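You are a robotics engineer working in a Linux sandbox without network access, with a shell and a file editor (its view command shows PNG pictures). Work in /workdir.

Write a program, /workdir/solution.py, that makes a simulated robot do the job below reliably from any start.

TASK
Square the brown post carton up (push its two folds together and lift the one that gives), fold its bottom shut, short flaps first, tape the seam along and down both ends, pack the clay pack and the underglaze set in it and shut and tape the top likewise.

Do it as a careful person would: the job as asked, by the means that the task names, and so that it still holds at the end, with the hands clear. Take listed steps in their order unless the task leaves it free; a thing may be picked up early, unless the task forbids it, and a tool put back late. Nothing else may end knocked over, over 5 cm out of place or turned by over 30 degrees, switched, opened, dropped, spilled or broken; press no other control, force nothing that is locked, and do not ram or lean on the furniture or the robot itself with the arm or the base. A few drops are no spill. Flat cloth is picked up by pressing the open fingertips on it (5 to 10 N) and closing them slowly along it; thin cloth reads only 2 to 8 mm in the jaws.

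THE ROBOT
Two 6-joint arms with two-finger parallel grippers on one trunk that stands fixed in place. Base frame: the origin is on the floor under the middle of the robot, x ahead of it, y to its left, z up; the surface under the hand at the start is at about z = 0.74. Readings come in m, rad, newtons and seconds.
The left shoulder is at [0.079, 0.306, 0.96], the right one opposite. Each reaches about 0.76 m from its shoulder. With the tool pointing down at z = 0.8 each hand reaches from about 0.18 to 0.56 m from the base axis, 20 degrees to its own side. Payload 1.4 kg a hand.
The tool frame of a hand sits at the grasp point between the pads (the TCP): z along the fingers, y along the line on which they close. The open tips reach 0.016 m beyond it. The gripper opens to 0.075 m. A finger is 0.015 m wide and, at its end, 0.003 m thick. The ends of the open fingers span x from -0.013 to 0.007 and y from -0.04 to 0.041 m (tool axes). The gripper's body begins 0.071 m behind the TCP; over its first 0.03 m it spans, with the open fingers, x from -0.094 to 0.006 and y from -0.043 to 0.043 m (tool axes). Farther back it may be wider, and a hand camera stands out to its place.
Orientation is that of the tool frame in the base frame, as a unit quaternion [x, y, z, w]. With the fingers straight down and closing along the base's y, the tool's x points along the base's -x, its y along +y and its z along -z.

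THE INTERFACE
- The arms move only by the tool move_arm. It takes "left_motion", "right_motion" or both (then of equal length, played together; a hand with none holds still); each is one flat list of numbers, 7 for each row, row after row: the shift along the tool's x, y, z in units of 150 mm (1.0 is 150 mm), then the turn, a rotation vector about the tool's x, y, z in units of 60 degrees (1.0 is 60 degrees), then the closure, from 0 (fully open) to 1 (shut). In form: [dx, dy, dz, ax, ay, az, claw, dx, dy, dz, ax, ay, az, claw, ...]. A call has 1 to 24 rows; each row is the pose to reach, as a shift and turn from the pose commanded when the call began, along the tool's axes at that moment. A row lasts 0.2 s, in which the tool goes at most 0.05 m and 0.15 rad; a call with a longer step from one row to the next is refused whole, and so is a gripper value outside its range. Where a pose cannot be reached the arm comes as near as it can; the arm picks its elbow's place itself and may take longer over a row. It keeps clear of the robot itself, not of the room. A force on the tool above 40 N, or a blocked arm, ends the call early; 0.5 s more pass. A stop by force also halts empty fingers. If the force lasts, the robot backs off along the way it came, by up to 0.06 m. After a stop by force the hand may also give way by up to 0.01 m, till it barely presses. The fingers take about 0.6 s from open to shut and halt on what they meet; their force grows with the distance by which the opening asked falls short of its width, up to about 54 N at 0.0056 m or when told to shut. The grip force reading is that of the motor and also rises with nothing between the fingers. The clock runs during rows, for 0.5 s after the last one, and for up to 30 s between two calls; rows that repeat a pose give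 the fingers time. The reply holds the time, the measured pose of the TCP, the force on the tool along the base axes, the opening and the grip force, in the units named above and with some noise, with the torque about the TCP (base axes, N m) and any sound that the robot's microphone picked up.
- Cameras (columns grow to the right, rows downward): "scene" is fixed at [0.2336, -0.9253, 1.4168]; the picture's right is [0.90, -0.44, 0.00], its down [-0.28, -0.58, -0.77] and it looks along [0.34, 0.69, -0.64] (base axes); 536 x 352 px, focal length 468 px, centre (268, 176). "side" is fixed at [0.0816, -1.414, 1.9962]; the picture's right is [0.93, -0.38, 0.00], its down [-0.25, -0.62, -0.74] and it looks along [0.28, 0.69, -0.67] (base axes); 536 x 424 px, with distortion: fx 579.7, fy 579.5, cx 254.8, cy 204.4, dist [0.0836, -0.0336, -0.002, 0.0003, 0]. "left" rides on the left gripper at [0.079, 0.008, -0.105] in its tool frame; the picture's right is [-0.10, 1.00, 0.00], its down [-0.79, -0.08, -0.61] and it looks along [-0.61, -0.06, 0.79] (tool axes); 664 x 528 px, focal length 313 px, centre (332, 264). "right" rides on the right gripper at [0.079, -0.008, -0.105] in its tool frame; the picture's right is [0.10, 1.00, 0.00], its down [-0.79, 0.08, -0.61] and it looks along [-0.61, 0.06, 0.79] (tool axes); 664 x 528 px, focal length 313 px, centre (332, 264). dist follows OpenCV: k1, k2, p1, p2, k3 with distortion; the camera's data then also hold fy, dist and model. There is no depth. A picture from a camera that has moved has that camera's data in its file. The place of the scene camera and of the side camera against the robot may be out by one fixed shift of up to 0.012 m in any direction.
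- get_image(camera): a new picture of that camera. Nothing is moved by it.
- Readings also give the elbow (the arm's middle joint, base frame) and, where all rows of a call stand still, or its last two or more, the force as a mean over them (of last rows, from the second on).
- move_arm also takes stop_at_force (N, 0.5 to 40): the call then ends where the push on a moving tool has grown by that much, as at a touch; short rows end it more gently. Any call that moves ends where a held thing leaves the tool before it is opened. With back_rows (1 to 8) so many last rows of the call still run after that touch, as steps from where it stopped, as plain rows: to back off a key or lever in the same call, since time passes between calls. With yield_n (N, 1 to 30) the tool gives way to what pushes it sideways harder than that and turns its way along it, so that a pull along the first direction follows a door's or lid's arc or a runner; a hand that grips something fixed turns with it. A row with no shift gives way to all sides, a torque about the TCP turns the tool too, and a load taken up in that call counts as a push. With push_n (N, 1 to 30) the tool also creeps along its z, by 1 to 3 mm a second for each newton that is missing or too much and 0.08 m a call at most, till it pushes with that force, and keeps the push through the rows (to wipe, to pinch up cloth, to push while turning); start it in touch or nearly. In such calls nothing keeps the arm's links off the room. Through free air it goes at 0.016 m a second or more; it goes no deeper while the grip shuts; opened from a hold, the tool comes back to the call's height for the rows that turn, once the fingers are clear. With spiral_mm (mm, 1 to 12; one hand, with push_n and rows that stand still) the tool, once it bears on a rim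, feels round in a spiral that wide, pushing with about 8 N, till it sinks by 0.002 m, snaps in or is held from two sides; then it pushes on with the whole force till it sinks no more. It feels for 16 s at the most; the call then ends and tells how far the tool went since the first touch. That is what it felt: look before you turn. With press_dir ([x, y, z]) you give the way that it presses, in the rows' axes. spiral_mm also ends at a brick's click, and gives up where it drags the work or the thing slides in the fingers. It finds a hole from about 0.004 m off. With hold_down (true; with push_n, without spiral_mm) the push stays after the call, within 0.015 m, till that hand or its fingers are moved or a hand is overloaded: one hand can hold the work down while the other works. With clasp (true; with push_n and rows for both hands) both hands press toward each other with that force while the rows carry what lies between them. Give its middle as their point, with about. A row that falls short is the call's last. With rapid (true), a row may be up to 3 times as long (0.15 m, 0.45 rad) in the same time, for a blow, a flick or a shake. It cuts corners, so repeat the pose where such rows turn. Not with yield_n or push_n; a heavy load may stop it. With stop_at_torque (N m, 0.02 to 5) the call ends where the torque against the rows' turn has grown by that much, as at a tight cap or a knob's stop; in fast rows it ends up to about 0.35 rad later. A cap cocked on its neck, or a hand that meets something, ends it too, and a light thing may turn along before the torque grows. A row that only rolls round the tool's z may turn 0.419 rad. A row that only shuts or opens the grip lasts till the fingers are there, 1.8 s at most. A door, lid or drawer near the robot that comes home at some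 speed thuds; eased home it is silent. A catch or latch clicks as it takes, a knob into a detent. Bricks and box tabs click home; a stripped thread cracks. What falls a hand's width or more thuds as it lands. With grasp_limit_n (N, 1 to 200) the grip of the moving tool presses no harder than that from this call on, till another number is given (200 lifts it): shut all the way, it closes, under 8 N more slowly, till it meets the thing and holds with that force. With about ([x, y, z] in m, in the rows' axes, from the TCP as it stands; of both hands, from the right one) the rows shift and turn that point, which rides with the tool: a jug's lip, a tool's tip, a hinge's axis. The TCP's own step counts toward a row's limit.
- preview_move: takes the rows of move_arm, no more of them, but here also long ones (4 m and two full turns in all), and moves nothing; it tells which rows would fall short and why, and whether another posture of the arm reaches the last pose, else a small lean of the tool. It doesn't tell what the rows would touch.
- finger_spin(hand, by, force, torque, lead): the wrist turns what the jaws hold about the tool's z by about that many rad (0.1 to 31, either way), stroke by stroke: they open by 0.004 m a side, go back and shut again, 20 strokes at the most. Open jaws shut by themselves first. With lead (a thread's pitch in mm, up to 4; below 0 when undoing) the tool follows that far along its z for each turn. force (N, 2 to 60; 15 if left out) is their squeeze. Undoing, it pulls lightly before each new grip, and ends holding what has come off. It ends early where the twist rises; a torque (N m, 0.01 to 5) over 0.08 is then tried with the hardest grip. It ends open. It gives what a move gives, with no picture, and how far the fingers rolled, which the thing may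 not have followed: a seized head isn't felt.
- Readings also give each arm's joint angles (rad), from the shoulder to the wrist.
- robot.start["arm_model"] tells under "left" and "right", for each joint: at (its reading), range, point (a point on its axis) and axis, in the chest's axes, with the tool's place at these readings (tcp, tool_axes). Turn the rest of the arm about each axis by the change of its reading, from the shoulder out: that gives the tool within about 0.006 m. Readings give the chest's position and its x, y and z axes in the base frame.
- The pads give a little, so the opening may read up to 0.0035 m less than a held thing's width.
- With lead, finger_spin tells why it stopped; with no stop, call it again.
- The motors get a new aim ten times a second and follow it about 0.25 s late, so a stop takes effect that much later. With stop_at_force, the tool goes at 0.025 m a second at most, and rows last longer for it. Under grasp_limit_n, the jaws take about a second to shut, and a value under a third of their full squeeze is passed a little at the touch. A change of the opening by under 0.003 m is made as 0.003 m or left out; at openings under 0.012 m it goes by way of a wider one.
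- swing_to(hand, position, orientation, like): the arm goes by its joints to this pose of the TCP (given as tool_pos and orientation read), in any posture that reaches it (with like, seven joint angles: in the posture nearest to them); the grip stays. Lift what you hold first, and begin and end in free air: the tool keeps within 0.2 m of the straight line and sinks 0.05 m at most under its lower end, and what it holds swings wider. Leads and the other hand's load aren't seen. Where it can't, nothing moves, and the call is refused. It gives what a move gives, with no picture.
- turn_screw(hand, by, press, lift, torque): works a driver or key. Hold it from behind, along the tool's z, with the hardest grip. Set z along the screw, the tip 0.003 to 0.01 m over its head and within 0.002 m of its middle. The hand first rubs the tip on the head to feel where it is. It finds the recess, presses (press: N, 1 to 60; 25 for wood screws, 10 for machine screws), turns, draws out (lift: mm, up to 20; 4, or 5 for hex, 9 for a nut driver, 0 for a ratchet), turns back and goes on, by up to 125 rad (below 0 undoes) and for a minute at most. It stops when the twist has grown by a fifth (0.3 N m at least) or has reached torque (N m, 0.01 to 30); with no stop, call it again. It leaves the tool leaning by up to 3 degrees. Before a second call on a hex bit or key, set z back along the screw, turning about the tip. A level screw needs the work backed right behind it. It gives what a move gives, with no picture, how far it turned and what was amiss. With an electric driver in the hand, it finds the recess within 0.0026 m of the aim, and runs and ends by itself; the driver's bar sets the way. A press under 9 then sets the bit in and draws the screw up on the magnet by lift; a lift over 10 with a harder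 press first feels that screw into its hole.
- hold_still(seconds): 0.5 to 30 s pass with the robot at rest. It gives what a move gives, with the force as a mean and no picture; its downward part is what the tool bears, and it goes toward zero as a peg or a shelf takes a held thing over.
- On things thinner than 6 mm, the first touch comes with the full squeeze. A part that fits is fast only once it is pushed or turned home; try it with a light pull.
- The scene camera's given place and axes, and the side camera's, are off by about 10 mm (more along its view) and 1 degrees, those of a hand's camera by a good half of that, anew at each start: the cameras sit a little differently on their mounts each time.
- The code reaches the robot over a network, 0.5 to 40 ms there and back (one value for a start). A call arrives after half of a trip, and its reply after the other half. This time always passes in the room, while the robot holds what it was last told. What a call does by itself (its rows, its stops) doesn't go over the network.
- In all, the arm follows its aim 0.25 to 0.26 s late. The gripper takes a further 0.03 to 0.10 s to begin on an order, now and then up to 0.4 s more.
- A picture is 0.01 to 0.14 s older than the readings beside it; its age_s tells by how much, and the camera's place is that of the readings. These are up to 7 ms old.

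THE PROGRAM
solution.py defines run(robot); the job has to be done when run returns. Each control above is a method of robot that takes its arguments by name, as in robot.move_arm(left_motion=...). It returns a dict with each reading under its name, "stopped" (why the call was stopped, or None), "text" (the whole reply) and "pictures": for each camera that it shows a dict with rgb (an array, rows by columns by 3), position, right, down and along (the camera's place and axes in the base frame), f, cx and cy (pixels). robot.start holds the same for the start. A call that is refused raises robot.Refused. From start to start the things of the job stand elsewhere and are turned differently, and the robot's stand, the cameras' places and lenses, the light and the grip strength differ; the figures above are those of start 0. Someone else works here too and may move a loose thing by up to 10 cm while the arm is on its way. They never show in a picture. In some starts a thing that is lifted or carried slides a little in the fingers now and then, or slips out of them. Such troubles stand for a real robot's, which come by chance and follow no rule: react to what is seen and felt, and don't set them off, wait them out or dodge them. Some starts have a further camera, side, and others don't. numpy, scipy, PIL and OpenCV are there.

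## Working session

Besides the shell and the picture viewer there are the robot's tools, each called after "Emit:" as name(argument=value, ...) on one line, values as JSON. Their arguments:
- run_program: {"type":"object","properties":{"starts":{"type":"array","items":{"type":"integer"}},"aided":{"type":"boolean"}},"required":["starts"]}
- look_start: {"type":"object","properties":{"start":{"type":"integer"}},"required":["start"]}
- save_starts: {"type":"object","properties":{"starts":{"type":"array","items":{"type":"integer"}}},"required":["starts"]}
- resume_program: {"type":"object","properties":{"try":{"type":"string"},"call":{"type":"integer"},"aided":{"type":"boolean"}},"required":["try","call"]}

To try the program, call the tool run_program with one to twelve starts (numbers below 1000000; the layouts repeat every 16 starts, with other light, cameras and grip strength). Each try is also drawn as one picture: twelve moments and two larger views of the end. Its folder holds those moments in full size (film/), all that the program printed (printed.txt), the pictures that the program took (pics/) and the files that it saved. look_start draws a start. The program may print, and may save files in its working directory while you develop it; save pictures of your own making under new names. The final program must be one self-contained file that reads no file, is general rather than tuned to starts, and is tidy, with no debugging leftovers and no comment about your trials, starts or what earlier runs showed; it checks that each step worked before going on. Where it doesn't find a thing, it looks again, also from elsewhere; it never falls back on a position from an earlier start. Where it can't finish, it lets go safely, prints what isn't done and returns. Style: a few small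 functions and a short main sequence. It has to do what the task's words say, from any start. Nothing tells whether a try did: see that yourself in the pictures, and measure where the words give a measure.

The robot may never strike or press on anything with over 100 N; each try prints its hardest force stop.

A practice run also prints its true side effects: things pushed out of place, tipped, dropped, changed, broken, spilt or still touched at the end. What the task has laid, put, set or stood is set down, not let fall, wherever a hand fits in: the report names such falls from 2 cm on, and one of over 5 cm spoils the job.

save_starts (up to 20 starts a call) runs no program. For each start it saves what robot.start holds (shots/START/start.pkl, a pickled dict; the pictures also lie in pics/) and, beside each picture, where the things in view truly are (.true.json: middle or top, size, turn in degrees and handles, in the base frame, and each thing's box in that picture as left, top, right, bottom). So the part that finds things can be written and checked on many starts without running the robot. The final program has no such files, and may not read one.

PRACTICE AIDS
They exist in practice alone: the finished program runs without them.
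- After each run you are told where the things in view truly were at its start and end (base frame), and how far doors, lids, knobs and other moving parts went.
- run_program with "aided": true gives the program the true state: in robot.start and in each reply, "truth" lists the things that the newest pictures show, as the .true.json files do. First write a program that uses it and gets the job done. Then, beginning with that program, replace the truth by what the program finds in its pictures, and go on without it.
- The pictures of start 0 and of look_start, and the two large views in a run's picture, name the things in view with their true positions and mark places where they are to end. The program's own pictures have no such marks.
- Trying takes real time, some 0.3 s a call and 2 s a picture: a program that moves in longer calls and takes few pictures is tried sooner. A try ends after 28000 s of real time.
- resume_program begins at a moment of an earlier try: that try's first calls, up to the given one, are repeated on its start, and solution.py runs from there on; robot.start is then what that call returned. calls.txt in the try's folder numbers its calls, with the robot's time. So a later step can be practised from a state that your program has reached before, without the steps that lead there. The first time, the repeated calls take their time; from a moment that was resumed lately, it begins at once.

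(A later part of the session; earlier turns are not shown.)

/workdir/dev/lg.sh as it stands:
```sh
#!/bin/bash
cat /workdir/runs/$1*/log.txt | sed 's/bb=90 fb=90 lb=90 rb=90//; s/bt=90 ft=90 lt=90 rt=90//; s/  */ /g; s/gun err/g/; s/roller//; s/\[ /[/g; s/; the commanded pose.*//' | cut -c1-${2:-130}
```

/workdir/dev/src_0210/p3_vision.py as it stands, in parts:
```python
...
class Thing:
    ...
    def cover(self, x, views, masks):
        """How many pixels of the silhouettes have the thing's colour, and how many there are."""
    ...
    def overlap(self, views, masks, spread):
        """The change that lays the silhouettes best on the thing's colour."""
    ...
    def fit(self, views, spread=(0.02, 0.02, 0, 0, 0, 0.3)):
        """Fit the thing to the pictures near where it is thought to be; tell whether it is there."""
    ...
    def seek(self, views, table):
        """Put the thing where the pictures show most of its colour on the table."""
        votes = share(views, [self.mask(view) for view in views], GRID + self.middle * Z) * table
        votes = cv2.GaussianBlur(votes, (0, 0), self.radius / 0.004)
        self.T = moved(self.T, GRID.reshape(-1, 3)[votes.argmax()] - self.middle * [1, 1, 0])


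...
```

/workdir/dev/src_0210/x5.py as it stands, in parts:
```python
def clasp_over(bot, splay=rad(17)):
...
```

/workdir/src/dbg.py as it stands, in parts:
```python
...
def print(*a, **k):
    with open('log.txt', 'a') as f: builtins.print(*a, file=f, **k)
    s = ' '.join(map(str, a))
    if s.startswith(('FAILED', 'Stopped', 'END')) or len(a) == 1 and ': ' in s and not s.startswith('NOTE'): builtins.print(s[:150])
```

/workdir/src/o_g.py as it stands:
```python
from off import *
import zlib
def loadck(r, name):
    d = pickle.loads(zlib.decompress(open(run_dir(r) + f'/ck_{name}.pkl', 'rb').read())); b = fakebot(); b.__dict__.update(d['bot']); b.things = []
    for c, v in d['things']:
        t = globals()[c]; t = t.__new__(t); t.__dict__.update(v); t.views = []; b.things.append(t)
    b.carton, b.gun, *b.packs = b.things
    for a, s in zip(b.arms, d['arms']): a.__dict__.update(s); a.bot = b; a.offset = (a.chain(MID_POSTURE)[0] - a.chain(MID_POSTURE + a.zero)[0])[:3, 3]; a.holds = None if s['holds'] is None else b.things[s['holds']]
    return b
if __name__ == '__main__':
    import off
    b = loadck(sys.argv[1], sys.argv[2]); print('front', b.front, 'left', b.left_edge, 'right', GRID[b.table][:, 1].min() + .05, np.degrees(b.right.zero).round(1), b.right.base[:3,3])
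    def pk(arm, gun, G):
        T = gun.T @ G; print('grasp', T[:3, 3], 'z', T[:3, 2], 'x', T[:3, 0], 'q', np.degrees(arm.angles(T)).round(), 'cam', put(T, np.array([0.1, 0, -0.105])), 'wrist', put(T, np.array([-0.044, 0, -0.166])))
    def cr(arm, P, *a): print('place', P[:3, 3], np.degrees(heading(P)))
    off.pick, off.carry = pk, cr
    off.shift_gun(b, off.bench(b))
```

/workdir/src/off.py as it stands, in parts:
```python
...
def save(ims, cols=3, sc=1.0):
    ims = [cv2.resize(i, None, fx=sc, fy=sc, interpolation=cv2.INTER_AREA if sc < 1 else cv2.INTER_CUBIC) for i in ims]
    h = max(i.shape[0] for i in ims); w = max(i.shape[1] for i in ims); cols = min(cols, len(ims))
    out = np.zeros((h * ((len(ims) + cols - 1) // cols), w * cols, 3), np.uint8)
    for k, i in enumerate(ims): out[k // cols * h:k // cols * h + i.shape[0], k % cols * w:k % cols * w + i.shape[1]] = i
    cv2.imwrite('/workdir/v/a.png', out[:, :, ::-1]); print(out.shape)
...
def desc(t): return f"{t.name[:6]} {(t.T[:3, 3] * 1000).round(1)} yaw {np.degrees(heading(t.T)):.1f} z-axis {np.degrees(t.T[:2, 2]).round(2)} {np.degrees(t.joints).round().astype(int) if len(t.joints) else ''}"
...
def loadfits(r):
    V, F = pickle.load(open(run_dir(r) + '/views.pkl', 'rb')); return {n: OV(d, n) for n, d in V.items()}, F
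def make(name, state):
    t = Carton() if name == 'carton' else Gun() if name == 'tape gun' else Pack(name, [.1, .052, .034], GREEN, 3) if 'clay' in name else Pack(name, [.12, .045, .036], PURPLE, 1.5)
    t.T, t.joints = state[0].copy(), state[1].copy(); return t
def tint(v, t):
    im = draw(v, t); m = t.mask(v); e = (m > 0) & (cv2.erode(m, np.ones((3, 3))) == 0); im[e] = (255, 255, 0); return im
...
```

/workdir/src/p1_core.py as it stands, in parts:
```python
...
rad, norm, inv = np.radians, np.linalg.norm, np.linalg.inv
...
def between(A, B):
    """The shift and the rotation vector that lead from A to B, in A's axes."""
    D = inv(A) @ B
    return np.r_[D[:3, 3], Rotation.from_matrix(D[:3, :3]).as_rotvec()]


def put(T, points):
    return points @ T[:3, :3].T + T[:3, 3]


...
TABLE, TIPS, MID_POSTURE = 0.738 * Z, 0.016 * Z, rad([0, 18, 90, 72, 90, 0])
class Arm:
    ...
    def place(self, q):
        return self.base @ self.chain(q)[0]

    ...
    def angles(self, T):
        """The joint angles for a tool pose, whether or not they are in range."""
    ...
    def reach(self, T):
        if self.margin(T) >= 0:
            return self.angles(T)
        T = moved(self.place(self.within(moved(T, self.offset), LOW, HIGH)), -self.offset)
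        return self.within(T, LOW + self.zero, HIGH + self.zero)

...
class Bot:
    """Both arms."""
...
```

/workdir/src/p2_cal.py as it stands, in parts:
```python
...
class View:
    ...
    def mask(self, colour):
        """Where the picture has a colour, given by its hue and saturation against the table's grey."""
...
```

Emit:
run_program(starts=[3,9,18,21,27,30], aided=true)

```text
start 3: the program ran to its end; ended at 1571 s after 685 calls; force stops 0; side effects: none; picture: runs/086_start3/film.png
truly, at the start (base frame, m): brown post carton middle [0.525, -0.16, 0.742], turned -90.0 degrees; clay pack middle [0.399, 0.032, 0.757], turned 96.0 degrees; brown post carton inside top [0.48, -0.16, 0.818], turned -90.0 degrees; underglaze set middle [0.585, 0.172, 0.758], turned 21.0 degrees; brown post carton back bottom flap middle [0.436, -0.31, 0.751], turned to 0.0 degrees (shut 90.0, open 0.0); brown post carton front bottom flap middle [0.436, -0.16, 0.742], turned to 0.0 degrees (shut 90.0, open 0.0); brown post carton left bottom flap middle [0.44, -0.125, 0.748], turned to 0.0 degrees (shut 90.0, open 0.0); brown post carton back wall middle [0.525, -0.31, 0.751], turned to 178.0 degrees (shut 90.0, open 0.0); brown post carton left wall middle [0.525, -0.125, 0.748], turned to 2.0 degrees (shut 90.0, open 0.0); brown post carton back top flap middle [0.614, -0.31, 0.751], turned to 0.0 degrees (shut 90.0, open 0.0); brown post carton front top flap middle [0.614, -0.16, 0.742], turned to 0.0 degrees (shut 90.0, open 0.0); brown post carton left top flap middle [0.61, -0.125, 0.748], turned to 0.0 degrees (shut 90.0, open 0.0); red tape gun middle [0.554, -0.581, 0.769], turned 10.0 degrees
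truly, at the end (base frame, m): brown post carton middle [0.605, -0.086, 0.866], turned 9.0 degrees; clay pack middle [0.403, 0.249, 0.757], turned 90.0 degrees; brown post carton inside top [0.593, -0.01, 0.911], turned 9.0 degrees; underglaze set middle [0.501, 0.25, 0.758], turned -90.0 degrees; brown post carton left bottom flap middle [0.517, -0.02, 0.914], turned to 88.8 degrees (shut 90.0, open 0.0); brown post carton left wall middle [0.48, -0.028, 0.866], turned to 92.3 degrees (shut 90.0, open 0.0); brown post carton front bottom flap middle [0.6, -0.055, 0.94], turned to 53.2 degrees (shut 90.0, open 0.0); brown post carton back bottom flap middle [0.58, 0.035, 0.94], turned to 53.1 degrees (shut 90.0, open 0.0); brown post carton back wall middle [0.575, 0.065, 0.866], turned to 87.7 degrees (shut 90.0, open 0.0); brown post carton left top flap middle [0.48, -0.028, 0.782], turned to 0.0 degrees (shut 90.0, open 0.0); brown post carton right bottom flap middle [0.663, 0.0, 0.914], turned to 88.8 degrees (shut 90.0, open 0.0); brown post carton front top flap middle [0.605, -0.085, 0.778], turned to 0.3 degrees (shut 90.0, open 0.0); brown post carton back top flap middle [0.575, 0.065, 0.778], turned to 0.8 degrees (shut 90.0, open 0.0)
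truly, parts that move: brown post carton back bottom flap turns from 90 (shut) to 0 (open) degrees: 0 at the start, -10.4 to 90.3 on the way, 53.1 at the end; brown post carton front bottom flap turns from 90 (shut) to 0 (open) degrees: 0 at the start, -2.5 to 90.3 on the way, 53.2 at the end; brown post carton left bottom flap turns from 90 (shut) to 0 (open) degrees: 0 at the start, 0 to 143 on the way, 88.8 at the end; brown post carton back wall turns from 90 (shut) to 0 (open) degrees: 178 at the start, 47.6 to 178 on the way, 87.7 at the end; brown post carton left wall turns from 90 (shut) to 0 (open) degrees: 2 at the start, 2 to 132.4 on the way, 92.3 at the end; brown post carton back top flap turns from 90 (shut) to 0 (open) degrees: 0 at the start, -0.3 to 3.6 on the way, 0.8 at the end; brown post carton front top flap turns from 90 (shut) to 0 (open) degrees: 0 at the start, -0.1 to 5.7 on the way, 0.3 at the end; brown post carton left top flap turns from 90 (shut) to 0 (open) degrees: 0 at the start, 0 to 0 on the way, 0 at the end
taping: stopped in row 24 (right hand): the arm was blocked; the commanded pose is now the measured one
taping: stopped in row 1 (right hand): the held thing left the tool; the commanded pose is now the measured one
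taping: stopped in row 24 (right hand): the arm was blocked; the commanded pose is now the measured one
taping: stopped in row 24 (right hand): the arm was blocked; the commanded pose is now the measured one
laying the tape gun in its place: stopped in row 10 (right hand): the arm was blocked; the commanded pose is now the measured one
taping: the tape gun was not found
taping: the tape gun was not found
FAILED tape_seam turning the carton round did not work
END 685 1571

start 9: the program ran to its end; ended at 704 s after 437 calls; force stops 0; side effects: none; picture: runs/086_start9/film.png
truly, at the start (base frame, m): brown post carton middle [0.483, -0.185, 0.742], turned -93.0 degrees; clay pack middle [0.453, 0.053, 0.757], turned -46.0 degrees; brown post carton inside top [0.439, -0.183, 0.818], turned -93.0 degrees; underglaze set middle [0.576, 0.015, 0.758], turned 119.0 degrees; brown post carton front bottom flap middle [0.395, -0.181, 0.742], turned to 0.0 degrees (shut 90.0, open 0.0); brown post carton left bottom flap middle [0.4, -0.146, 0.748], turned to 0.0 degrees (shut 90.0, open 0.0); brown post carton back bottom flap middle [0.387, -0.33, 0.751], turned to 0.0 degrees (shut 90.0, open 0.0); brown post carton right bottom flap middle [0.39, -0.366, 0.744], turned to -0.0 degrees (shut 90.0, open 0.0); brown post carton left wall middle [0.485, -0.15, 0.748], turned to 2.0 degrees (shut 90.0, open 0.0); brown post carton back wall middle [0.476, -0.335, 0.751], turned to 178.0 degrees (shut 90.0, open 0.0); brown post carton right wall middle [0.474, -0.37, 0.744], turned to 2.0 degrees (shut 90.0, open 0.0); brown post carton left top flap middle [0.57, -0.154, 0.748], turned to 0.0 degrees (shut 90.0, open 0.0); brown post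 carton front top flap middle [0.572, -0.189, 0.742], turned to 0.0 degrees (shut 90.0, open 0.0); brown post carton back top flap middle [0.565, -0.339, 0.751], turned to 0.0 degrees (shut 90.0, open 0.0); brown post carton right top flap middle [0.559, -0.374, 0.744], turned to -0.0 degrees (shut 90.0, open 0.0)
truly, at the end (base frame, m): brown post carton middle [0.403, -0.02, 0.742], turned 90.0 degrees; clay pack middle [0.403, 0.25, 0.757], turned -90.0 degrees; underglaze set middle [0.502, 0.251, 0.758], turned 91.0 degrees; brown post carton back top flap middle [0.314, -0.022, 0.895], turned to 0.7 degrees (shut 90.0, open 0.0); brown post carton back wall middle [0.403, -0.022, 0.895], turned to 89.4 degrees (shut 90.0, open 0.0); brown post carton left top flap middle [0.318, -0.133, 0.819], turned to 0.0 degrees (shut 90.0, open 0.0); brown post carton right top flap middle [0.317, 0.091, 0.819], turned to -0.0 degrees (shut 90.0, open 0.0); brown post carton left wall middle [0.403, -0.133, 0.819], turned to 90.6 degrees (shut 90.0, open 0.0); brown post carton right wall middle [0.402, 0.091, 0.819], turned to 90.6 degrees (shut 90.0, open 0.0); brown post carton back bottom flap middle [0.453, -0.022, 0.857], turned to 90.2 degrees (shut 90.0, open 0.0); brown post carton left bottom flap middle [0.449, -0.094, 0.819], turned to 90.0 degrees (shut 90.0, open 0.0); brown post carton right bottom flap middle [0.449, 0.053, 0.818], turned to 90.0 degrees (shut 90.0, open 0.0); brown post carton front bottom flap middle [0.453, -0.02, 0.78], turned to 90.3 degrees (shut 90.0, open 0.0); brown post carton front top flap middle [0.314, -0.02, 0.742], turned to 0.1 degrees (shut 90.0, open 0.0)
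truly, parts that move: brown post carton front bottom flap turns from 90 (shut) to 0 (open) degrees: 0 at the start, -0.1 to 90.3 on the way, 90.3 at the end; brown post carton left bottom flap turns from 90 (shut) to 0 (open) degrees: 0 at the start, -0.1 to 144.3 on the way, 90 at the end; brown post carton back bottom flap turns from 90 (shut) to 0 (open) degrees: 0 at the start, -10.1 to 90.3 on the way, 90.2 at the end; brown post carton right bottom flap turns from 90 (shut) to 0 (open) degrees: -0 at the start, -0 to 145 on the way, 90 at the end; brown post carton left wall turns from 90 (shut) to 0 (open) degrees: 2 at the start, 2 to 134.5 on the way, 90.6 at the end; brown post carton back wall turns from 90 (shut) to 0 (open) degrees: 178 at the start, 45.5 to 178 on the way, 89.4 at the end; brown post carton right wall turns from 90 (shut) to 0 (open) degrees: 2 at the start, 2 to 134.5 on the way, 90.6 at the end; brown post carton left top flap turns from 90 (shut) to 0 (open) degrees: 0 at the start, 0 to 0 on the way, 0 at the end
FAILED turn_over the carton was not found
END 437 704

start 18: the program ran to its end; ended at 1249 s after 778 calls; force stops 0; side effects: none; picture: runs/086_start18/film.png
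truly, at the start (base frame, m): brown post carton middle [0.49, -0.216, 0.742], turned -79.0 degrees; clay pack middle [0.457, -0.005, 0.757], turned 34.0 degrees; brown post carton inside top [0.447, -0.225, 0.818], turned -79.0 degrees; underglaze set middle [0.485, 0.131, 0.758], turned -155.0 degrees; brown post carton left bottom flap middle [0.4, -0.198, 0.748], turned to 0.0 degrees (shut 90.0, open 0.0); brown post carton front bottom flap middle [0.403, -0.234, 0.742], turned to 0.0 degrees (shut 90.0, open 0.0); brown post carton left wall middle [0.483, -0.182, 0.748], turned to 2.0 degrees (shut 90.0, open 0.0); brown post carton back bottom flap middle [0.432, -0.381, 0.751], turned to 0.0 degrees (shut 90.0, open 0.0); brown post carton back wall middle [0.519, -0.363, 0.751], turned to 178.0 degrees (shut 90.0, open 0.0); brown post carton left top flap middle [0.567, -0.165, 0.748], turned to 0.0 degrees (shut 90.0, open 0.0); brown post carton front top flap middle [0.577, -0.199, 0.742], turned to 0.0 degrees (shut 90.0, open 0.0); brown post carton back top flap middle [0.607, -0.346, 0.751], turned to 0.0 degrees (shut 90.0, open 0.0)
truly, at the end (base frame, m): brown post carton middle [0.534, -0.06, 0.792], turned -96.0 degrees; clay pack middle [0.496, -0.041, 0.764], turned 86.0 degrees; brown post carton inside top [0.458, -0.051, 0.748], turned -96.0 degrees; brown post carton right top flap middle [0.449, -0.125, 0.839], turned to 90.0 degrees (shut 90.0, open 0.0); brown post carton back top flap middle [0.419, -0.048, 0.843], turned to 90.3 degrees (shut 90.0, open 0.0); brown post carton left top flap middle [0.466, 0.021, 0.839], turned to 90.0 degrees (shut 90.0, open 0.0); brown post carton front top flap middle [0.496, -0.056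, 0.843], turned to 90.3 degrees (shut 90.0, open 0.0); brown post carton back wall middle [0.381, -0.044, 0.792], turned to 90.5 degrees (shut 90.0, open 0.0); brown post carton right wall middle [0.445, -0.163, 0.792], turned to 89.5 degrees (shut 90.0, open 0.0); brown post carton left wall middle [0.47, 0.059, 0.792], turned to 89.5 degrees (shut 90.0, open 0.0); brown post carton back bottom flap middle [0.419, -0.048, 0.742], turned to 90.0 degrees (shut 90.0, open 0.0); brown post carton left bottom flap middle [0.466, 0.021, 0.745], turned to 89.7 degrees (shut 90.0, open 0.0); brown post carton front bottom flap middle [0.496, -0.056, 0.742], turned to 90.0 degrees (shut 90.0, open 0.0)
truly, parts that move: brown post carton left bottom flap turns from 90 (shut) to 0 (open) degrees: 0 at the start, -0.4 to 140.4 on the way, 89.7 at the end; brown post carton front bottom flap turns from 90 (shut) to 0 (open) degrees: 0 at the start, -0.1 to 90.3 on the way, 90 at the end; brown post carton left wall turns from 90 (shut) to 0 (open) degrees: 2 at the start, 2 to 134.2 on the way, 89.5 at the end; brown post carton back bottom flap turns from 90 (shut) to 0 (open) degrees: 0 at the start, -10.4 to 90.3 on the way, 90 at the end; brown post carton back wall turns from 90 (shut) to 0 (open) degrees: 178 at the start, 45.8 to 178 on the way, 90.5 at the end; brown post carton left top flap turns from 90 (shut) to 0 (open) degrees: 0 at the start, 0 to 136.3 on the way, 90 at the end; brown post carton front top flap turns from 90 (shut) to 0 (open) degrees: 0 at the start, -3.8 to 90.3 on the way, 90.3 at the end; brown post carton back top flap turns from 90 (shut) to 0 (open) degrees: 0 at the start, -9.5 to 90.3 on the way, 90.3 at the end
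END 778 1248

start 21: the program ran to its end; ended at 1240 s after 780 calls; force stops 0; side effects: none; picture: runs/086_start21/film.png
truly, at the start (base frame, m): brown post carton middle [0.422, -0.138, 0.742], turned -101.0 degrees; clay pack middle [0.401, 0.082, 0.757], turned 168.0 degrees; brown post carton inside top [0.378, -0.129, 0.818], turned -101.0 degrees; underglaze set middle [0.43, 0.246, 0.758], turned 173.0 degrees; brown post carton front bottom flap middle [0.334, -0.121, 0.742], turned to 0.0 degrees (shut 90.0, open 0.0); brown post carton left bottom flap middle [0.345, -0.087, 0.748], turned to 0.0 degrees (shut 90.0, open 0.0); brown post carton left wall middle [0.428, -0.103, 0.748], turned to 2.0 degrees (shut 90.0, open 0.0); brown post carton back bottom flap middle [0.305, -0.268, 0.751], turned to 0.0 degrees (shut 90.0, open 0.0); brown post carton back wall middle [0.393, -0.285, 0.751], turned to 178.0 degrees (shut 90.0, open 0.0); brown post carton right bottom flap middle [0.303, -0.303, 0.744], turned to -0.0 degrees (shut 90.0, open 0.0); brown post carton left top flap middle [0.512, -0.12, 0.748], turned to 0.0 degrees (shut 90.0, open 0.0); brown post carton front top flap middle [0.509, -0.155, 0.742], turned to 0.0 degrees (shut 90.0, open 0.0); brown post carton right wall middle [0.386, -0.32, 0.744], turned to 2.0 degrees (shut 90.0, open 0.0); brown post carton back top flap middle [0.48, -0.302, 0.751], turned to 0.0 degrees (shut 90.0, open 0.0); brown post carton right top flap middle [0.469, -0.336, 0.744], turned to -0.0 degrees (shut 90.0, open 0.0); red tape gun middle [0.46, -0.492, 0.769], turned 7.0 degrees
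truly, at the end (base frame, m): brown post carton middle [0.525, -0.029, 0.792], turned -99.0 degrees; clay pack middle [0.487, -0.009, 0.764], turned -98.0 degrees; brown post carton inside top [0.449, -0.017, 0.748], turned -99.0 degrees; underglaze set middle [0.421, 0.001, 0.765], turned 81.0 degrees; brown post carton right top flap middle [0.438, -0.09, 0.839], turned to 90.0 degrees (shut 90.0, open 0.0); brown post carton back top flap middle [0.411, -0.012, 0.843], turned to 90.3 degrees (shut 90.0, open 0.0); brown post carton left top flap middle [0.46, 0.055, 0.839], turned to 90.0 degrees (shut 90.0, open 0.0); brown post carton right wall middle [0.432, -0.128, 0.792], turned to 89.8 degrees (shut 90.0, open 0.0); brown post carton front top flap middle [0.487, -0.023, 0.843], turned to 90.3 degrees (shut 90.0, open 0.0); brown post carton back wall middle [0.373, -0.006, 0.792], turned to 90.2 degrees (shut 90.0, open 0.0); brown post carton left wall middle [0.466, 0.093, 0.792], turned to 89.8 degrees (shut 90.0, open 0.0); brown post carton left bottom flap middle [0.46, 0.055, 0.745], turned to 89.7 degrees (shut 90.0, open 0.0); brown post carton back bottom flap middle [0.411, -0.012, 0.742], turned to 90.0 degrees (shut 90.0, open 0.0); brown post carton front bottom flap middle [0.487, -0.023, 0.742], turned to 90.0 degrees (shut 90.0, open 0.0)
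truly, parts that move: brown post carton front bottom flap turns from 90 (shut) to 0 (open) degrees: 0 at the start, -1.2 to 90.3 on the way, 90 at the end; brown post carton left bottom flap turns from 90 (shut) to 0 (open) degrees: 0 at the start, -0.2 to 144.2 on the way, 89.7 at the end; brown post carton left wall turns from 90 (shut) to 0 (open) degrees: 2 at the start, 2 to 133.8 on the way, 89.8 at the end; brown post carton back bottom flap turns from 90 (shut) to 0 (open) degrees: 0 at the start, -9.9 to 90.3 on the way, 90 at the end; brown post carton back wall turns from 90 (shut) to 0 (open) degrees: 178 at the start, 46.2 to 178 on the way, 90.2 at the end; brown post carton right bottom flap turns from 90 (shut) to 0 (open) degrees: -0 at the start, -0 to 145.1 on the way, 89.7 at the end; brown post carton left top flap turns from 90 (shut) to 0 (open) degrees: 0 at the start, 0 to 136.3 on the way, 90 at the end; brown post carton front top flap turns from 90 (shut) to 0 (open) degrees: 0 at the start, -4.1 to 90.3 on the way, 90.3 at the end
END 780 1240

start 27: the program ran to its end; ended at 1538 s after 780 calls; force stops 0; side effects: none; picture: runs/086_start27/film.png
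truly, at the start (base frame, m): clay pack middle [0.418, -0.023, 0.757], turned -97.0 degrees; brown post carton inside top [0.473, -0.243, 0.818], turned -94.0 degrees; underglaze set middle [0.531, 0.0, 0.758], turned -34.0 degrees; brown post carton front bottom flap middle [0.429, -0.241, 0.742], turned to 0.0 degrees (shut 90.0, open 0.0); brown post carton left bottom flap middle [0.435, -0.206, 0.748], turned to 0.0 degrees (shut 90.0, open 0.0); brown post carton back bottom flap middle [0.419, -0.39, 0.751], turned to 0.0 degrees (shut 90.0, open 0.0); brown post carton left wall middle [0.52, -0.211, 0.748], turned to 2.0 degrees (shut 90.0, open 0.0); brown post carton right bottom flap middle [0.421, -0.426, 0.744], turned to -0.0 degrees (shut 90.0, open 0.0); brown post carton back wall middle [0.508, -0.396, 0.751], turned to 178.0 degrees (shut 90.0, open 0.0); brown post carton right wall middle [0.506, -0.431, 0.744], turned to 2.0 degrees (shut 90.0, open 0.0); brown post carton left top flap middle [0.604, -0.216, 0.748], turned to 0.0 degrees (shut 90.0, open 0.0); brown post carton front top flap middle [0.606, -0.252, 0.742], turned to 0.0 degrees (shut 90.0, open 0.0); brown post carton back top flap middle [0.597, -0.401, 0.751], turned to 0.0 degrees (shut 90.0, open 0.0); brown post carton right top flap middle [0.591, -0.436, 0.744], turned to -0.0 degrees (shut 90.0, open 0.0); red tape gun middle [0.511, -0.646, 0.769], turned 28.0 degrees
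truly, at the end (base frame, m): brown post carton middle [0.372, -0.057, 0.792], turned 90.0 degrees; clay pack middle [0.413, -0.067, 0.764], turned -89.0 degrees; underglaze set middle [0.479, -0.069, 0.765], turned 90.0 degrees; brown post carton front top flap middle [0.402, -0.057, 0.866], turned to 52.9 degrees (shut 90.0, open 0.0); brown post carton left top flap middle [0.448, -0.13, 0.841], turned to 87.7 degrees (shut 90.0, open 0.0); brown post carton back top flap middle [0.498, -0.055, 0.87], turned to 45.2 degrees (shut 90.0, open 0.0); brown post carton right top flap middle [0.449, 0.018, 0.841], turned to 87.7 degrees (shut 90.0, open 0.0); brown post carton left wall middle [0.449, -0.168, 0.792], turned to 89.3 degrees (shut 90.0, open 0.0); brown post carton right wall middle [0.449, 0.056, 0.792], turned to 89.3 degrees (shut 90.0, open 0.0); brown post carton left bottom flap middle [0.448, -0.13, 0.745], turned to 89.7 degrees (shut 90.0, open 0.0); brown post carton front bottom flap middle [0.41, -0.057, 0.742], turned to 90.0 degrees (shut 90.0, open 0.0); brown post carton back wall middle [0.525, -0.055, 0.792], turned to 90.7 degrees (shut 90.0, open 0.0); brown post carton back bottom flap middle [0.487, -0.055, 0.742], turned to 90.0 degrees (shut 90.0, open 0.0); brown post carton right bottom flap middle [0.449, 0.018, 0.745], turned to 89.7 degrees (shut 90.0, open 0.0)
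truly, parts that move: brown post carton front bottom flap turns from 90 (shut) to 0 (open) degrees: 0 at the start, -0.1 to 90.3 on the way, 90 at the end; brown post carton left bottom flap turns from 90 (shut) to 0 (open) degrees: 0 at the start, -0.2 to 137.1 on the way, 89.7 at the end; brown post carton back bottom flap turns from 90 (shut) to 0 (open) degrees: 0 at the start, -10.1 to 90.3 on the way, 90 at the end; brown post carton left wall turns from 90 (shut) to 0 (open) degrees: 2 at the start, 2 to 134 on the way, 89.3 at the end; brown post carton right bottom flap turns from 90 (shut) to 0 (open) degrees: -0 at the start, -0 to 147.7 on the way, 89.7 at the end; brown post carton back wall turns from 90 (shut) to 0 (open) degrees: 178 at the start, 46 to 178 on the way, 90.7 at the end; brown post carton right wall turns from 90 (shut) to 0 (open) degrees: 2 at the start, 2 to 134 on the way, 89.3 at the end; brown post carton left top flap turns from 90 (shut) to 0 (open) degrees: 0 at the start, 0 to 136.3 on the way, 87.7 at the end
moving the underglaze set aside: stopped in row 3 (left hand): the held thing left the tool; the commanded pose is now the measured one
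taping: stopped in row 10 (right hand): the held thing left the tool; the commanded pose is now the measured one
laying the tape gun in its place: stopped in row 6 (right hand): the held thing left the tool; the commanded pose is now the measured one
taping: the tape gun was not found
taping: the tape gun was not found
taping: the tape gun was not found
taping: the tape gun was not found
taping: the tape gun was not found
taping: the tape gun was not found
FAILED tape_seam taping did not work
END 780 1538

start 30: the program ran to its end; ended at 1253 s after 798 calls; force stops 0; side effects: none; picture: runs/086_start30/film.png
truly, at the start (base frame, m): brown post carton middle [0.525, -0.16, 0.742], turned -90.0 degrees; clay pack middle [0.425, 0.108, 0.757], turned -178.0 degrees; brown post carton inside top [0.48, -0.16, 0.818], turned -90.0 degrees; underglaze set middle [0.613, 0.065, 0.758], turned -118.0 degrees; brown post carton back bottom flap middle [0.436, -0.31, 0.751], turned to 0.0 degrees (shut 90.0, open 0.0); brown post carton front bottom flap middle [0.436, -0.16, 0.742], turned to 0.0 degrees (shut 90.0, open 0.0); brown post carton right bottom flap middle [0.44, -0.345, 0.744], turned to -0.0 degrees (shut 90.0, open 0.0); brown post carton left bottom flap middle [0.44, -0.125, 0.748], turned to 0.0 degrees (shut 90.0, open 0.0); brown post carton back wall middle [0.525, -0.31, 0.751], turned to 178.0 degrees (shut 90.0, open 0.0); brown post carton right wall middle [0.525, -0.345, 0.744], turned to 2.0 degrees (shut 90.0, open 0.0); brown post carton left wall middle [0.525, -0.125, 0.748], turned to 2.0 degrees (shut 90.0, open 0.0); brown post carton back top flap middle [0.614, -0.31, 0.751], turned to 0.0 degrees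 (shut 90.0, open 0.0); brown post carton front top flap middle [0.614, -0.16, 0.742], turned to 0.0 degrees (shut 90.0, open 0.0); brown post carton left top flap middle [0.61, -0.125, 0.748], turned to 0.0 degrees (shut 90.0, open 0.0); red tape gun middle [0.554, -0.581, 0.769], turned 10.0 degrees
truly, at the end (base frame, m): brown post carton middle [0.53, -0.025, 0.792], turned -98.0 degrees; clay pack middle [0.493, -0.006, 0.764], turned 83.0 degrees; brown post carton inside top [0.454, -0.014, 0.748], turned -98.0 degrees; underglaze set middle [0.427, 0.002, 0.765], turned -99.0 degrees; brown post carton right top flap middle [0.443, -0.087, 0.839], turned to 90.0 degrees (shut 90.0, open 0.0); brown post carton left top flap middle [0.465, 0.059, 0.839], turned to 90.0 degrees (shut 90.0, open 0.0); brown post carton back top flap middle [0.415, -0.009, 0.843], turned to 90.3 degrees (shut 90.0, open 0.0); brown post carton right wall middle [0.437, -0.125, 0.792], turned to 89.8 degrees (shut 90.0, open 0.0); brown post carton left wall middle [0.47, 0.096, 0.792], turned to 89.8 degrees (shut 90.0, open 0.0); brown post carton back wall middle [0.378, -0.003, 0.792], turned to 90.2 degrees (shut 90.0, open 0.0); brown post carton front top flap middle [0.492, -0.02, 0.843], turned to 90.3 degrees (shut 90.0, open 0.0); brown post carton left bottom flap middle [0.464, 0.059, 0.745], turned to 89.7 degrees (shut 90.0, open 0.0); brown post carton back bottom flap middle [0.415, -0.009, 0.742], turned to 90.0 degrees (shut 90.0, open 0.0); brown post carton front bottom flap middle [0.492, -0.02, 0.742], turned to 90.0 degrees (shut 90.0, open 0.0)
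truly, parts that move: brown post carton back bottom flap turns from 90 (shut) to 0 (open) degrees: 0 at the start, -10.2 to 90.3 on the way, 90 at the end; brown post carton front bottom flap turns from 90 (shut) to 0 (open) degrees: 0 at the start, -2.7 to 90.3 on the way, 90 at the end; brown post carton right bottom flap turns from 90 (shut) to 0 (open) degrees: -0 at the start, -0 to 145.8 on the way, 89.7 at the end; brown post carton left bottom flap turns from 90 (shut) to 0 (open) degrees: 0 at the start, 0 to 142.3 on the way, 89.7 at the end; brown post carton back wall turns from 90 (shut) to 0 (open) degrees: 178 at the start, 47.1 to 178 on the way, 90.2 at the end; brown post carton right wall turns from 90 (shut) to 0 (open) degrees: 2 at the start, 2 to 132.9 on the way, 89.8 at the end; brown post carton left wall turns from 90 (shut) to 0 (open) degrees: 2 at the start, 2 to 132.9 on the way, 89.8 at the end; brown post carton back top flap turns from 90 (shut) to 0 (open) degrees: 0 at the start, -12.3 to 90.3 on the way, 90.3 at the end
END 798 1253
```

```bash
cd /workdir; dev/lg.sh 086_start9 140 | tail -22 | grep -v "^ true"; dev/lg.sh 086_start27 140 | sed -n '/^CK shut_flaps2/,$p' | grep -v "^ true" | head -30
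```

```text
NOTE 382 heard: snap
[0 0 0] [0. 0.13]  [-7 30 129] F [3. 5. 2.] L [455 51 181] [-1 0 16] g None 
fit 401 carton 1 f0.97 s0.61 [447 -7 127] y84 [91 90 90 90 90 0 0 0 0]
CK strip0_401 401 t 639
CK tape_seam 401 t 639
clasp L [413 111 126] F[0 10 1] R [388 -116 128] F[-1 -9 1] lw=91 
turned L [483 92 149] F[-3 8 3] R [483 -134 148] F[0 -10 2] lw=91 | [0.416, -0.02, 0.767] y90 t30 
fit 421 carton 0 f0.91 s0.18 [479 -20 78] y90 err [76 0 0] y 90.0 [91 90 90 90 90 0 0 0 0]
fit 421 carton 0 f0.88 s0.22 [447 -7 127] y84 err [120 5 125] y 90.0 [91 90 90 90 90 0 0 0 0]
fit 424 carton 0 f0.87 s0.18 [479 -20 78] y90 err [76 0 0] y 90.0 [91 90 90 90 90 0 0 0 0]
fit 424 carton 0 f0.84 s0.13 [447 -7 127] y84 err [120 5 125] y 90.0 [91 90 90 90 90 0 0 0 0]
fit 427 carton 0 f0.89 s0.22 [479 -20 78] y90 err [76 0 0] y 90.0 [91 90 90 90 90 0 0 0 0]
fit 427 carton 0 f0.84 s0.16 [447 -7 127] y84 err [120 5 125] y 90.0 [91 90 90 90 90 0 0 0 0]
FAILED turn_over the carton was not found
END 437 704
CK shut_flaps2 601 t 999
CK short_601 601 t 999
found 3 tape gun [402. -465. 25.] y 92.0 up [0. 0. -1.] true [0.399, -0.467, 0.767] 94.0 176
fit 611 tape g 1 f0.87 s0.60 [400 -473 14] y95 err [1 -6 -13] y 94.0 
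NOTE 622 stopped in row 6 (right hand): the held thing left the tool
laying the tape gun in its place: stopped in row 6 (right hand): the held thing left the tool
taping: the tape gun was not found
fit 651 carton 1 f0.96 s0.69 [447 -56 54] y90 err [-2 0 1] y 90.0 [89 90 90 90 90 53 89 47 86]
fit 654 carton 1 f0.95 s0.64 [447 -57 54] y90 err [-1 0 1] y 90.0 [89 90 90 90 90 52 89 45 86]
CK short_654 654 t 1131
taping: the tape gun was not found
fit 676 carton 1 f0.96 s0.71 [447 -57 54] y90 err [-1 0 1] y 90.0 [89 90 90 90 90 52 89 45 86]
fit 679 carton 1 f0.96 s0.70 [447 -59 54] y90 err [-1 -2 1] y 90.0 [89 90 90 90 90 52 89 53 86]
CK short_679 679 t 1213
taping: the tape gun was not found
fit 701 carton 1 f0.96 s0.71 [448 -56 54] y90 err [-1 0 1] y 90.0 [89 90 90 90 90 52 89 53 86]
fit 704 carton 1 f0.96 s0.77 [448 -56 54] y90 err [0 0 1] y 90.0 [89 90 90 90 90 51 89 47 86]
CK short_704 704 t 1297
taping: the tape gun was not found
fit 726 carton 1 f0.96 s0.73 [447 -56 54] y90 err [-2 1 1] y 90.0 [89 90 90 90 90 51 89 47 86]
fit 729 carton 1 f0.96 s0.71 [447 -58 54] y90 err [-2 -1 1] y 90.0 [89 90 90 90 90 52 89 53 86]
CK short_729 729 t 1373
taping: the tape gun was not found
fit 751 carton 1 f0.96 s0.70 [447 -56 54] y90 err [-1 0 1] y 90.0 [89 90 90 90 90 52 89 53 86]
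fit 754 carton 1 f0.96 s0.73 [447 -57 54] y90 err [-1 0 1] y 90.0 [89 90 90 90 90 53 89 47 86]
CK short_754 754 t 1448
taping: the tape gun was not found
fit 776 carton 1 f0.95 s0.73 [447 -56 54] y90 err [-1 1 1] y 90.0 [89 90 90 90 90 53 89 47 86]
fit 779 carton 1 f0.96 s0.65 [447 -57 54] y90 err [-2 0 1] y 90.0 [89 90 90 90 90 53 89 53 86]
FAILED tape_seam taping did not work
```

```bash
cd /workdir/src; cat > o_v.py <<'E'
from off import *
r=sys.argv[1]; V,F=loadfits(r); ims=[]
for n in map(int,sys.argv[2:]):
    f=[f for f in F if n in f[1]]; v=V[n]
    ims.append(tint(v,make(f[0][0],f[0][3])) if f else v.rgb)
save(ims,3,0.75)
E
python3 - <<'E'
from off import *
V,F=loadfits('086_start9'); print(sorted(V)[-14:])
E
```

```text
[324, 325, 341, 342, 344, 358, 400, 401, 420, 421, 423, 424, 426, 427]
```

```bash
cd /workdir/src; python3 o_v.py 086_start9 420 421 423 424 426 427
```

```text
(792, 1494, 3)
```

View /workdir/v/a.png

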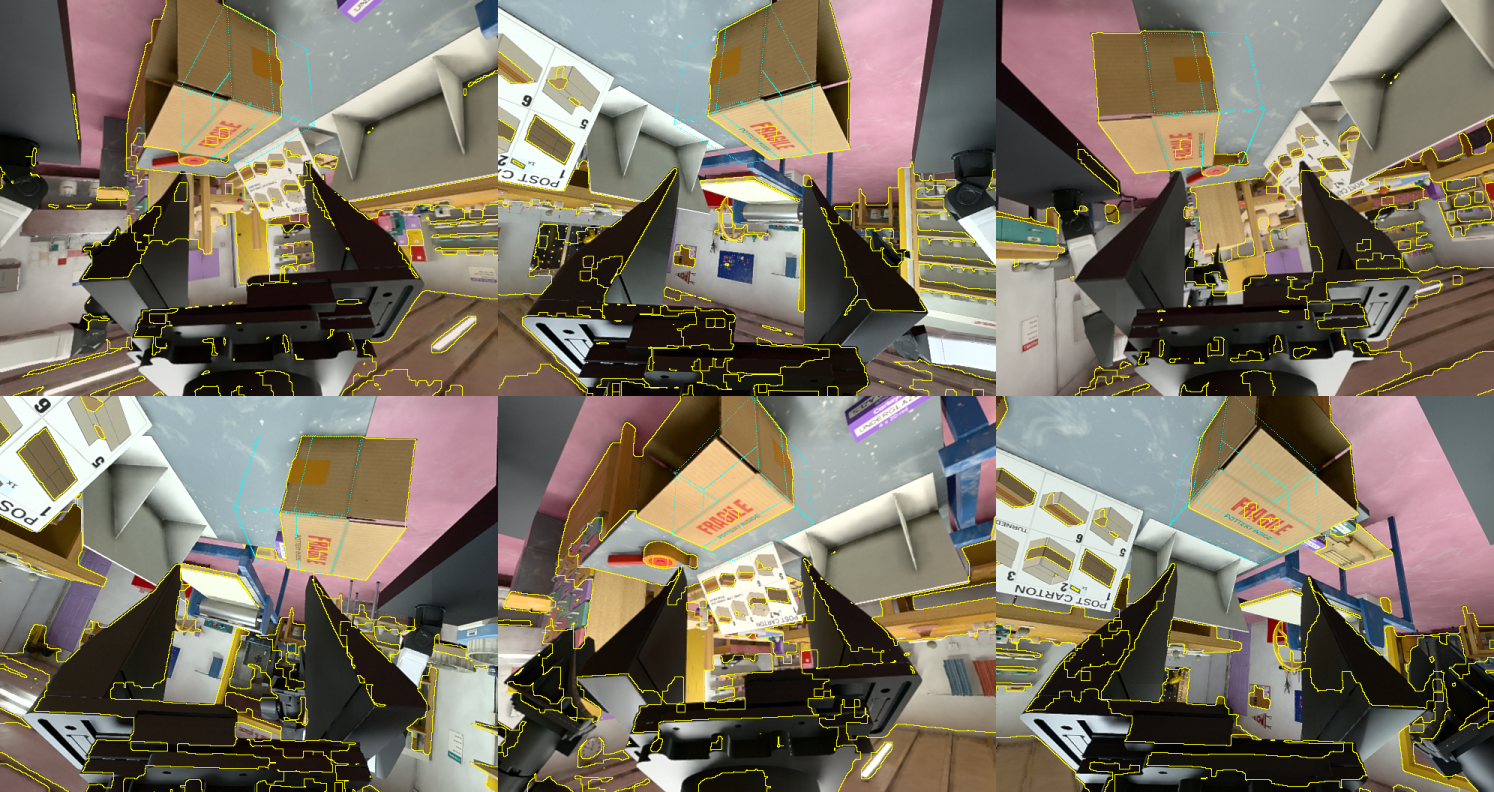

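```bash
cd /workdir; for r in runs/076* runs/083* runs/086*; do echo -n "$(basename $r) "; dev/lg.sh $(basename $r)/ 200 2>/dev/null | grep -E -A1 "^clasp|^turned" | grep -v "^--" | sed 's/lw=..//; s/\[[0-9 ]*\]$//' | tr '\n' ' ' | sed 's/bb=[0-9]* //g; s/fb=[0-9]* //g; s/[lr]b=[0-9]* //g; s/\[[0-9 ]*0 0 0 0\]//g'| cut -c1-230; echo; done; cd src; cat > o_f.py <<'E'
from o_g import *
b=loadck('086_start9','tape_seam'); V,F=loadfits('086_start9'); W=[V[n] for n in (420,421,423,424,426,427)]
f=[f for f in F if f[1][-1]==421][0]; t=make('carton',f[2]); t.seek(W,b.table); print(desc(t), b.front); sp=np.r_[0.04,0.04,0,0,0,0.6,0.05,np.zeros(8)]
masks=[((t.mask(v)&v.free)[1::3,1::3],v.free[1::3,1::3]) for v in W]
x=t.overlap(W,masks,sp); print(x[:7], t.cover(x,W,masks)); print(t.fit(W,sp),t.filled,t.sharp,desc(t))
t=make('carton',f[2])
for dx in np.arange(-0.14,0.03,0.02):
    x=0*sp; x[0]=dx; h,a=t.cover(x,W,masks); print(round(dx,2),h,a,round(h/a,2),round(h-0.6*.88*a))
E
python3 o_f.py
```

```text
076_start1 
076_start3 
076_start4 
076_start6 
076_start7 
076_start8 
083_start10 
083_start12 
083_start13 
083_start15 
083_start3 
083_start9 
086_start18 
086_start21 
086_start27 
086_start3 
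086_start30 
086_start9 
carton [ 625.7 -646.4   78. ] yaw 90.0 z-axis [ 0. -0.] [91 90 90 90 90  0  0  0  0] 0.3540000000000002
[-0.0595 -0.1     0.      0.      0.      1.0595 -0.0004] (751, 911)
False 0.77007700770077 0.2754461141453824 carton [ 625.7 -646.4   78. ] yaw 90.0 z-axis [ 0. -0.] [91 90 90 90 90  0  0  0  0]
-0.14 16716 23384 0.71 4369
-0.12 18101 22808 0.79 6058
-0.1 19414 22112 0.88 7739
-0.08 20529 21412 0.96 9223
-0.06 18948 20677 0.92 8031
-0.04 16827 19824 0.85 6360
-0.02 14761 18970 0.78 4745
0.0 12742 18058 0.71 3207
0.02 10835 17248 0.63 1728
```

```bash
cd /workdir; for r in runs/076* runs/083* runs/086*; do echo -n "$(basename $r | cut -c2-3,10-) "; grep -E -A1 "^clasp|^turned" $r/log.txt | grep -v "^--" | tr '\n' ' ' | sed 's/  */ /g; s/\[ /[/g; s/[bflr][bw]=[0-9]* //g; s/\[[0-9 ]*0 0 0 0\]//g; s/fit [0-9]* carton//'| cut -c1-235; echo; done
```

```text
761 clasp L [409 111 128] F[-2 8 -1] R [432 -115 128] F[1 -8 0] | [0.558, 0.007, 0.866] y96 t90 turned L [474 93 135] F[-2 7 1] R [473 -133 134] F[-5 -7 1]  1 f0.95 s0.74 [473 -24 78] y90 err [-12 0 0] y 90.0  

763 
764 clasp L [414 112 127] F[0 9 1] R [378 -113 129] F[-2 -11 0] | [0.518, -0.021, 0.867] y80 t90 turned L [477 93 141] F[-2 8 1] R [475 -133 143] F[-4 -7 4] | [0.442, -0.02, 0.754] y90 t14  1 f0.96 s0.61 [430 -15 78] y90 err [0 4 0] y 90.0

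766 clasp L [411 100 126] F[1 11 2] R [392 -127 127] F[-1 -12 2] | [0.527, -0.021, 0.866] y86 t90 turned L [481 92 160] F[-3 5 4] R [481 -132 148] F[-5 -6 2] | [0.476, -0.018, 0.745] y89 t3  1 f0.96 s0.73 [487 -20 78] y90 err [1 -1 0] y 90

767 clasp L [412 108 126] F[1 8 0] R [385 -116 127] F[-2 -10 0] turned L [476 92 136] F[1 9 -1] R [474 -133 135] F[-2 -6 2]  1 f0.96 s0.64 [480 -19 78] y90 err [-11 -5 0] y 91.0  

768 clasp L [415 105 126] F[1 10 1] R [387 -123 129] F[-1 -10 -1] | [0.526, -0.015, 0.868] y84 t90 turned L [481 92 155] F[-2 5 4] R [476 -134 138] F[-3 -5 1] | [0.471, -0.011, 0.745] y89 t3  1 f0.97 s0.67 [481 -19 78] y88 err [1 -8 0] y 8

8310 clasp L [411 106 126] F[1 10 1] R [387 -122 128] F[-1 -11 0] | [0.524, -0.023, 0.867] y83 t90 turned L [478 94 143] F[-2 6 2] R [478 -133 145] F[-4 -7 3] | [0.477, -0.02, 0.743] y90 t1  1 f0.96 s0.72 [481 -18 78] y90 err [1 2 0] y 90.0

8312 clasp L [419 114 126] F[2 10 1] R [382 -111 127] F[-2 -11 -1] | [0.531, -0.011, 0.867] y81 t90 turned L [478 93 142] F[-2 8 1] R [478 -132 149] F[-4 -8 5] | [0.46, -0.012, 0.752] y90 t11  1 f0.96 s0.72 [461 -17 78] y90 err [-6 -6 0] y 

8313 clasp L [409 104 128] F[1 10 0] R [384 -122 127] F[0 -9 0] | [0.524, -0.023, 0.867] y84 t90 turned L [481 90 166] F[-3 5 4] R [483 -130 166] F[-4 -6 6] | [0.487, -0.021, 0.747] y89 t6  1 f0.96 s0.74 [501 -21 78] y90 err [-1 1 0] y 90.0

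8315 clasp L [409 104 128] F[1 10 2] R [386 -124 126] F[0 -11 -2] turned L [479 80 180] F[-3 0 8] R [479 -122 162] F[-4 -2 6] | [0.47, 0.003, 0.746] y89 t5  1 f0.97 s0.66 [482 13 78] y88 err [4 -8 0] y 89.0  

833 
839 
8618 clasp L [414 67 127] F[-1 11 1] R [388 -160 127] F[-2 -12 3] | [0.527, -0.062, 0.866] y83 t90 turned L [480 54 166] F[1 8 3] R [486 -157 174] F[-3 -4 9] | [0.467, -0.045, 0.762] y91 t11  1 f0.97 s0.67 [475 -68 78] y89 err [-1 -1 0] y 8

8621 clasp L [409 105 126] F[-1 11 2] R [385 -123 128] F[0 -11 -1] | [0.523, -0.02, 0.867] y84 t90 turned L [480 86 171] F[-2 5 6] R [476 -128 145] F[-2 -5 3] | [0.476, -0.012, 0.743] y89 t2 NOTE 442 the left forearm leant on something, up 

8627 clasp L [418 66 126] F[0 11 1] R [393 -162 127] F[0 -10 0] | [0.528, -0.062, 0.866] y84 t90 turned L [476 49 158] F[0 4 3] R [487 -155 181] F[0 -3 10] | [0.47, -0.069, 0.748] y92 t7  1 f0.98 s0.64 [474 -83 78] y90 err [-1 -2 0] y 90.0 

863 
8630 clasp L [424 109 126] F[0 10 2] R [384 -119 127] F[-2 -11 -1] | [0.526, -0.024, 0.868] y80 t90 turned L [480 94 157] F[-1 7 4] R [479 -134 147] F[-4 -6 2] | [0.418, -0.016, 0.765] y90 t28  1 f0.96 s0.40 [418 -15 78] y87 err [6 1 0] y 9

869 clasp L [413 111 126] F[0 10 1] R [388 -116 128] F[-1 -9 1] turned L [483 92 149] F[-3 8 3] R [483 -134 148] F[0 -10 2] | [0.416, -0.02, 0.767] y90 t30  0 f0.91 s0.18 [479 -20 78] y90 err [76 0 0] y 90.0  
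```

```bash
cd /workdir; grep -h "NOTE" runs/08[36]*/log.txt runs/076*/log.txt | grep -v "heard\|held thing left\|stopped in row" | cut -c1-200 | sort | uniq -c | sort -rn | head -20; grep -l "leant" runs/*/log.txt; cd src; cat > o_c.py <<'E'
from o_g import *
import off
b=loadck('086_start21','tape_seam')
def mv(s, ways, forces=None, step=0.04):
    for arm,Ts in ways.items():
        for T in Ts[::3]+Ts[-1:] if len(Ts)>5 else []:
            q=arm.reach(T); P=arm.place(q); print(arm.name,(put(T,TIPS)*1000).round(),np.degrees(arm.angles(T)).round(),'lean',np.degrees(norm(between(T,P)[3:])).round(),'cam',(put(P,np.array([.079,0,-.105]))*1000).round(),'wrist',(put(P,np.array([-.044,0,-.166]))*1000).round())
Bot.move=mv; Bot.send=lambda *a,**k:None; off.see=lambda *a:None; Bot.settle=lambda *a,**k:None
off.clasp_over(b)
E
python3 o_c.py
```

```text
      1 NOTE 442 the left forearm leant on something, up to 13 N
      1 NOTE 254 right hand out of reach, approached as far as the arm can: row 12 (row 12: the arm would meet the robot's body; short by 0.009 m and 0.14 rad)
      1 NOTE 246 right hand out of reach, approached as far as the arm can: row 4 (row 4: the arm would meet the robot's body; short by 0.014 m and 0.105 rad)
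      1 NOTE 215 right hand out of reach, approached as far as the arm can: row 14 (row 14: the arm would meet the robot's body; short by 0.01 m and 0.157 rad)
      1 NOTE 179 right hand out of reach, approached as far as the arm can: row 11 (row 11: the arm would meet the robot's body; short by 0.01 m and 0.14 rad)
      1 NOTE 170 right hand out of reach, approached as far as the arm can: row 2 (row 2: the arm would meet the robot's body; short by 0.013 m and 0.122 rad)
runs/070_start5/log.txt
runs/086_start21/log.txt
left [408. 104. 139.] [  3.  49. 127. -69.  14.  89.] lean 0.0 cam [310. 206. 167.] wrist [415. 291. 142.]
left [429.  97. 183.] [  4.  36. 121. -27.  18.  95.] lean 0.0 cam [353. 192. 262.] wrist [427. 284. 191.]
left [452.  93. 182.] [  4.  39. 108.   6.  18. 102.] lean 0.0 cam [424. 186. 289.] wrist [450. 280. 193.]
left [475.  93. 135.] [  4.  56.  86.  41.  16. 102.] lean 0.0 cam [504. 186. 242.] wrist [478. 280. 146.]
left [475.  93. 135.] [  4.  56.  86.  41.  16. 102.] lean 0.0 cam [504. 186. 242.] wrist [478. 280. 146.]
right [ 387. -121.  139.] [ -2.  47. 142. -85.  20.  92.] lean 0.0 cam [ 272. -204.  168.] wrist [ 360. -306.  143.]
right [ 422. -129.  183.] [ -3.  32. 126. -19.  16.  86.] lean 0.0 cam [ 340. -220.  262.] wrist [ 408. -316.  191.]
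right [ 452. -133.  182.] [ -3.  42. 101.  34.  17.  78.] lean 0.0 cam [ 424. -226.  289.] wrist [ 450. -320.  193.]
right [ 475. -133.  135.] [-3. 61. 78. 66. 18. 80.] lean 0.0 cam [ 504. -226.  242.] wrist [ 478. -320.  146.]
right [ 475. -133.  135.] [-3. 61. 78. 66. 18. 80.] lean 0.0 cam [ 504. -226.  242.] wrist [ 478. -320.  146.]
```

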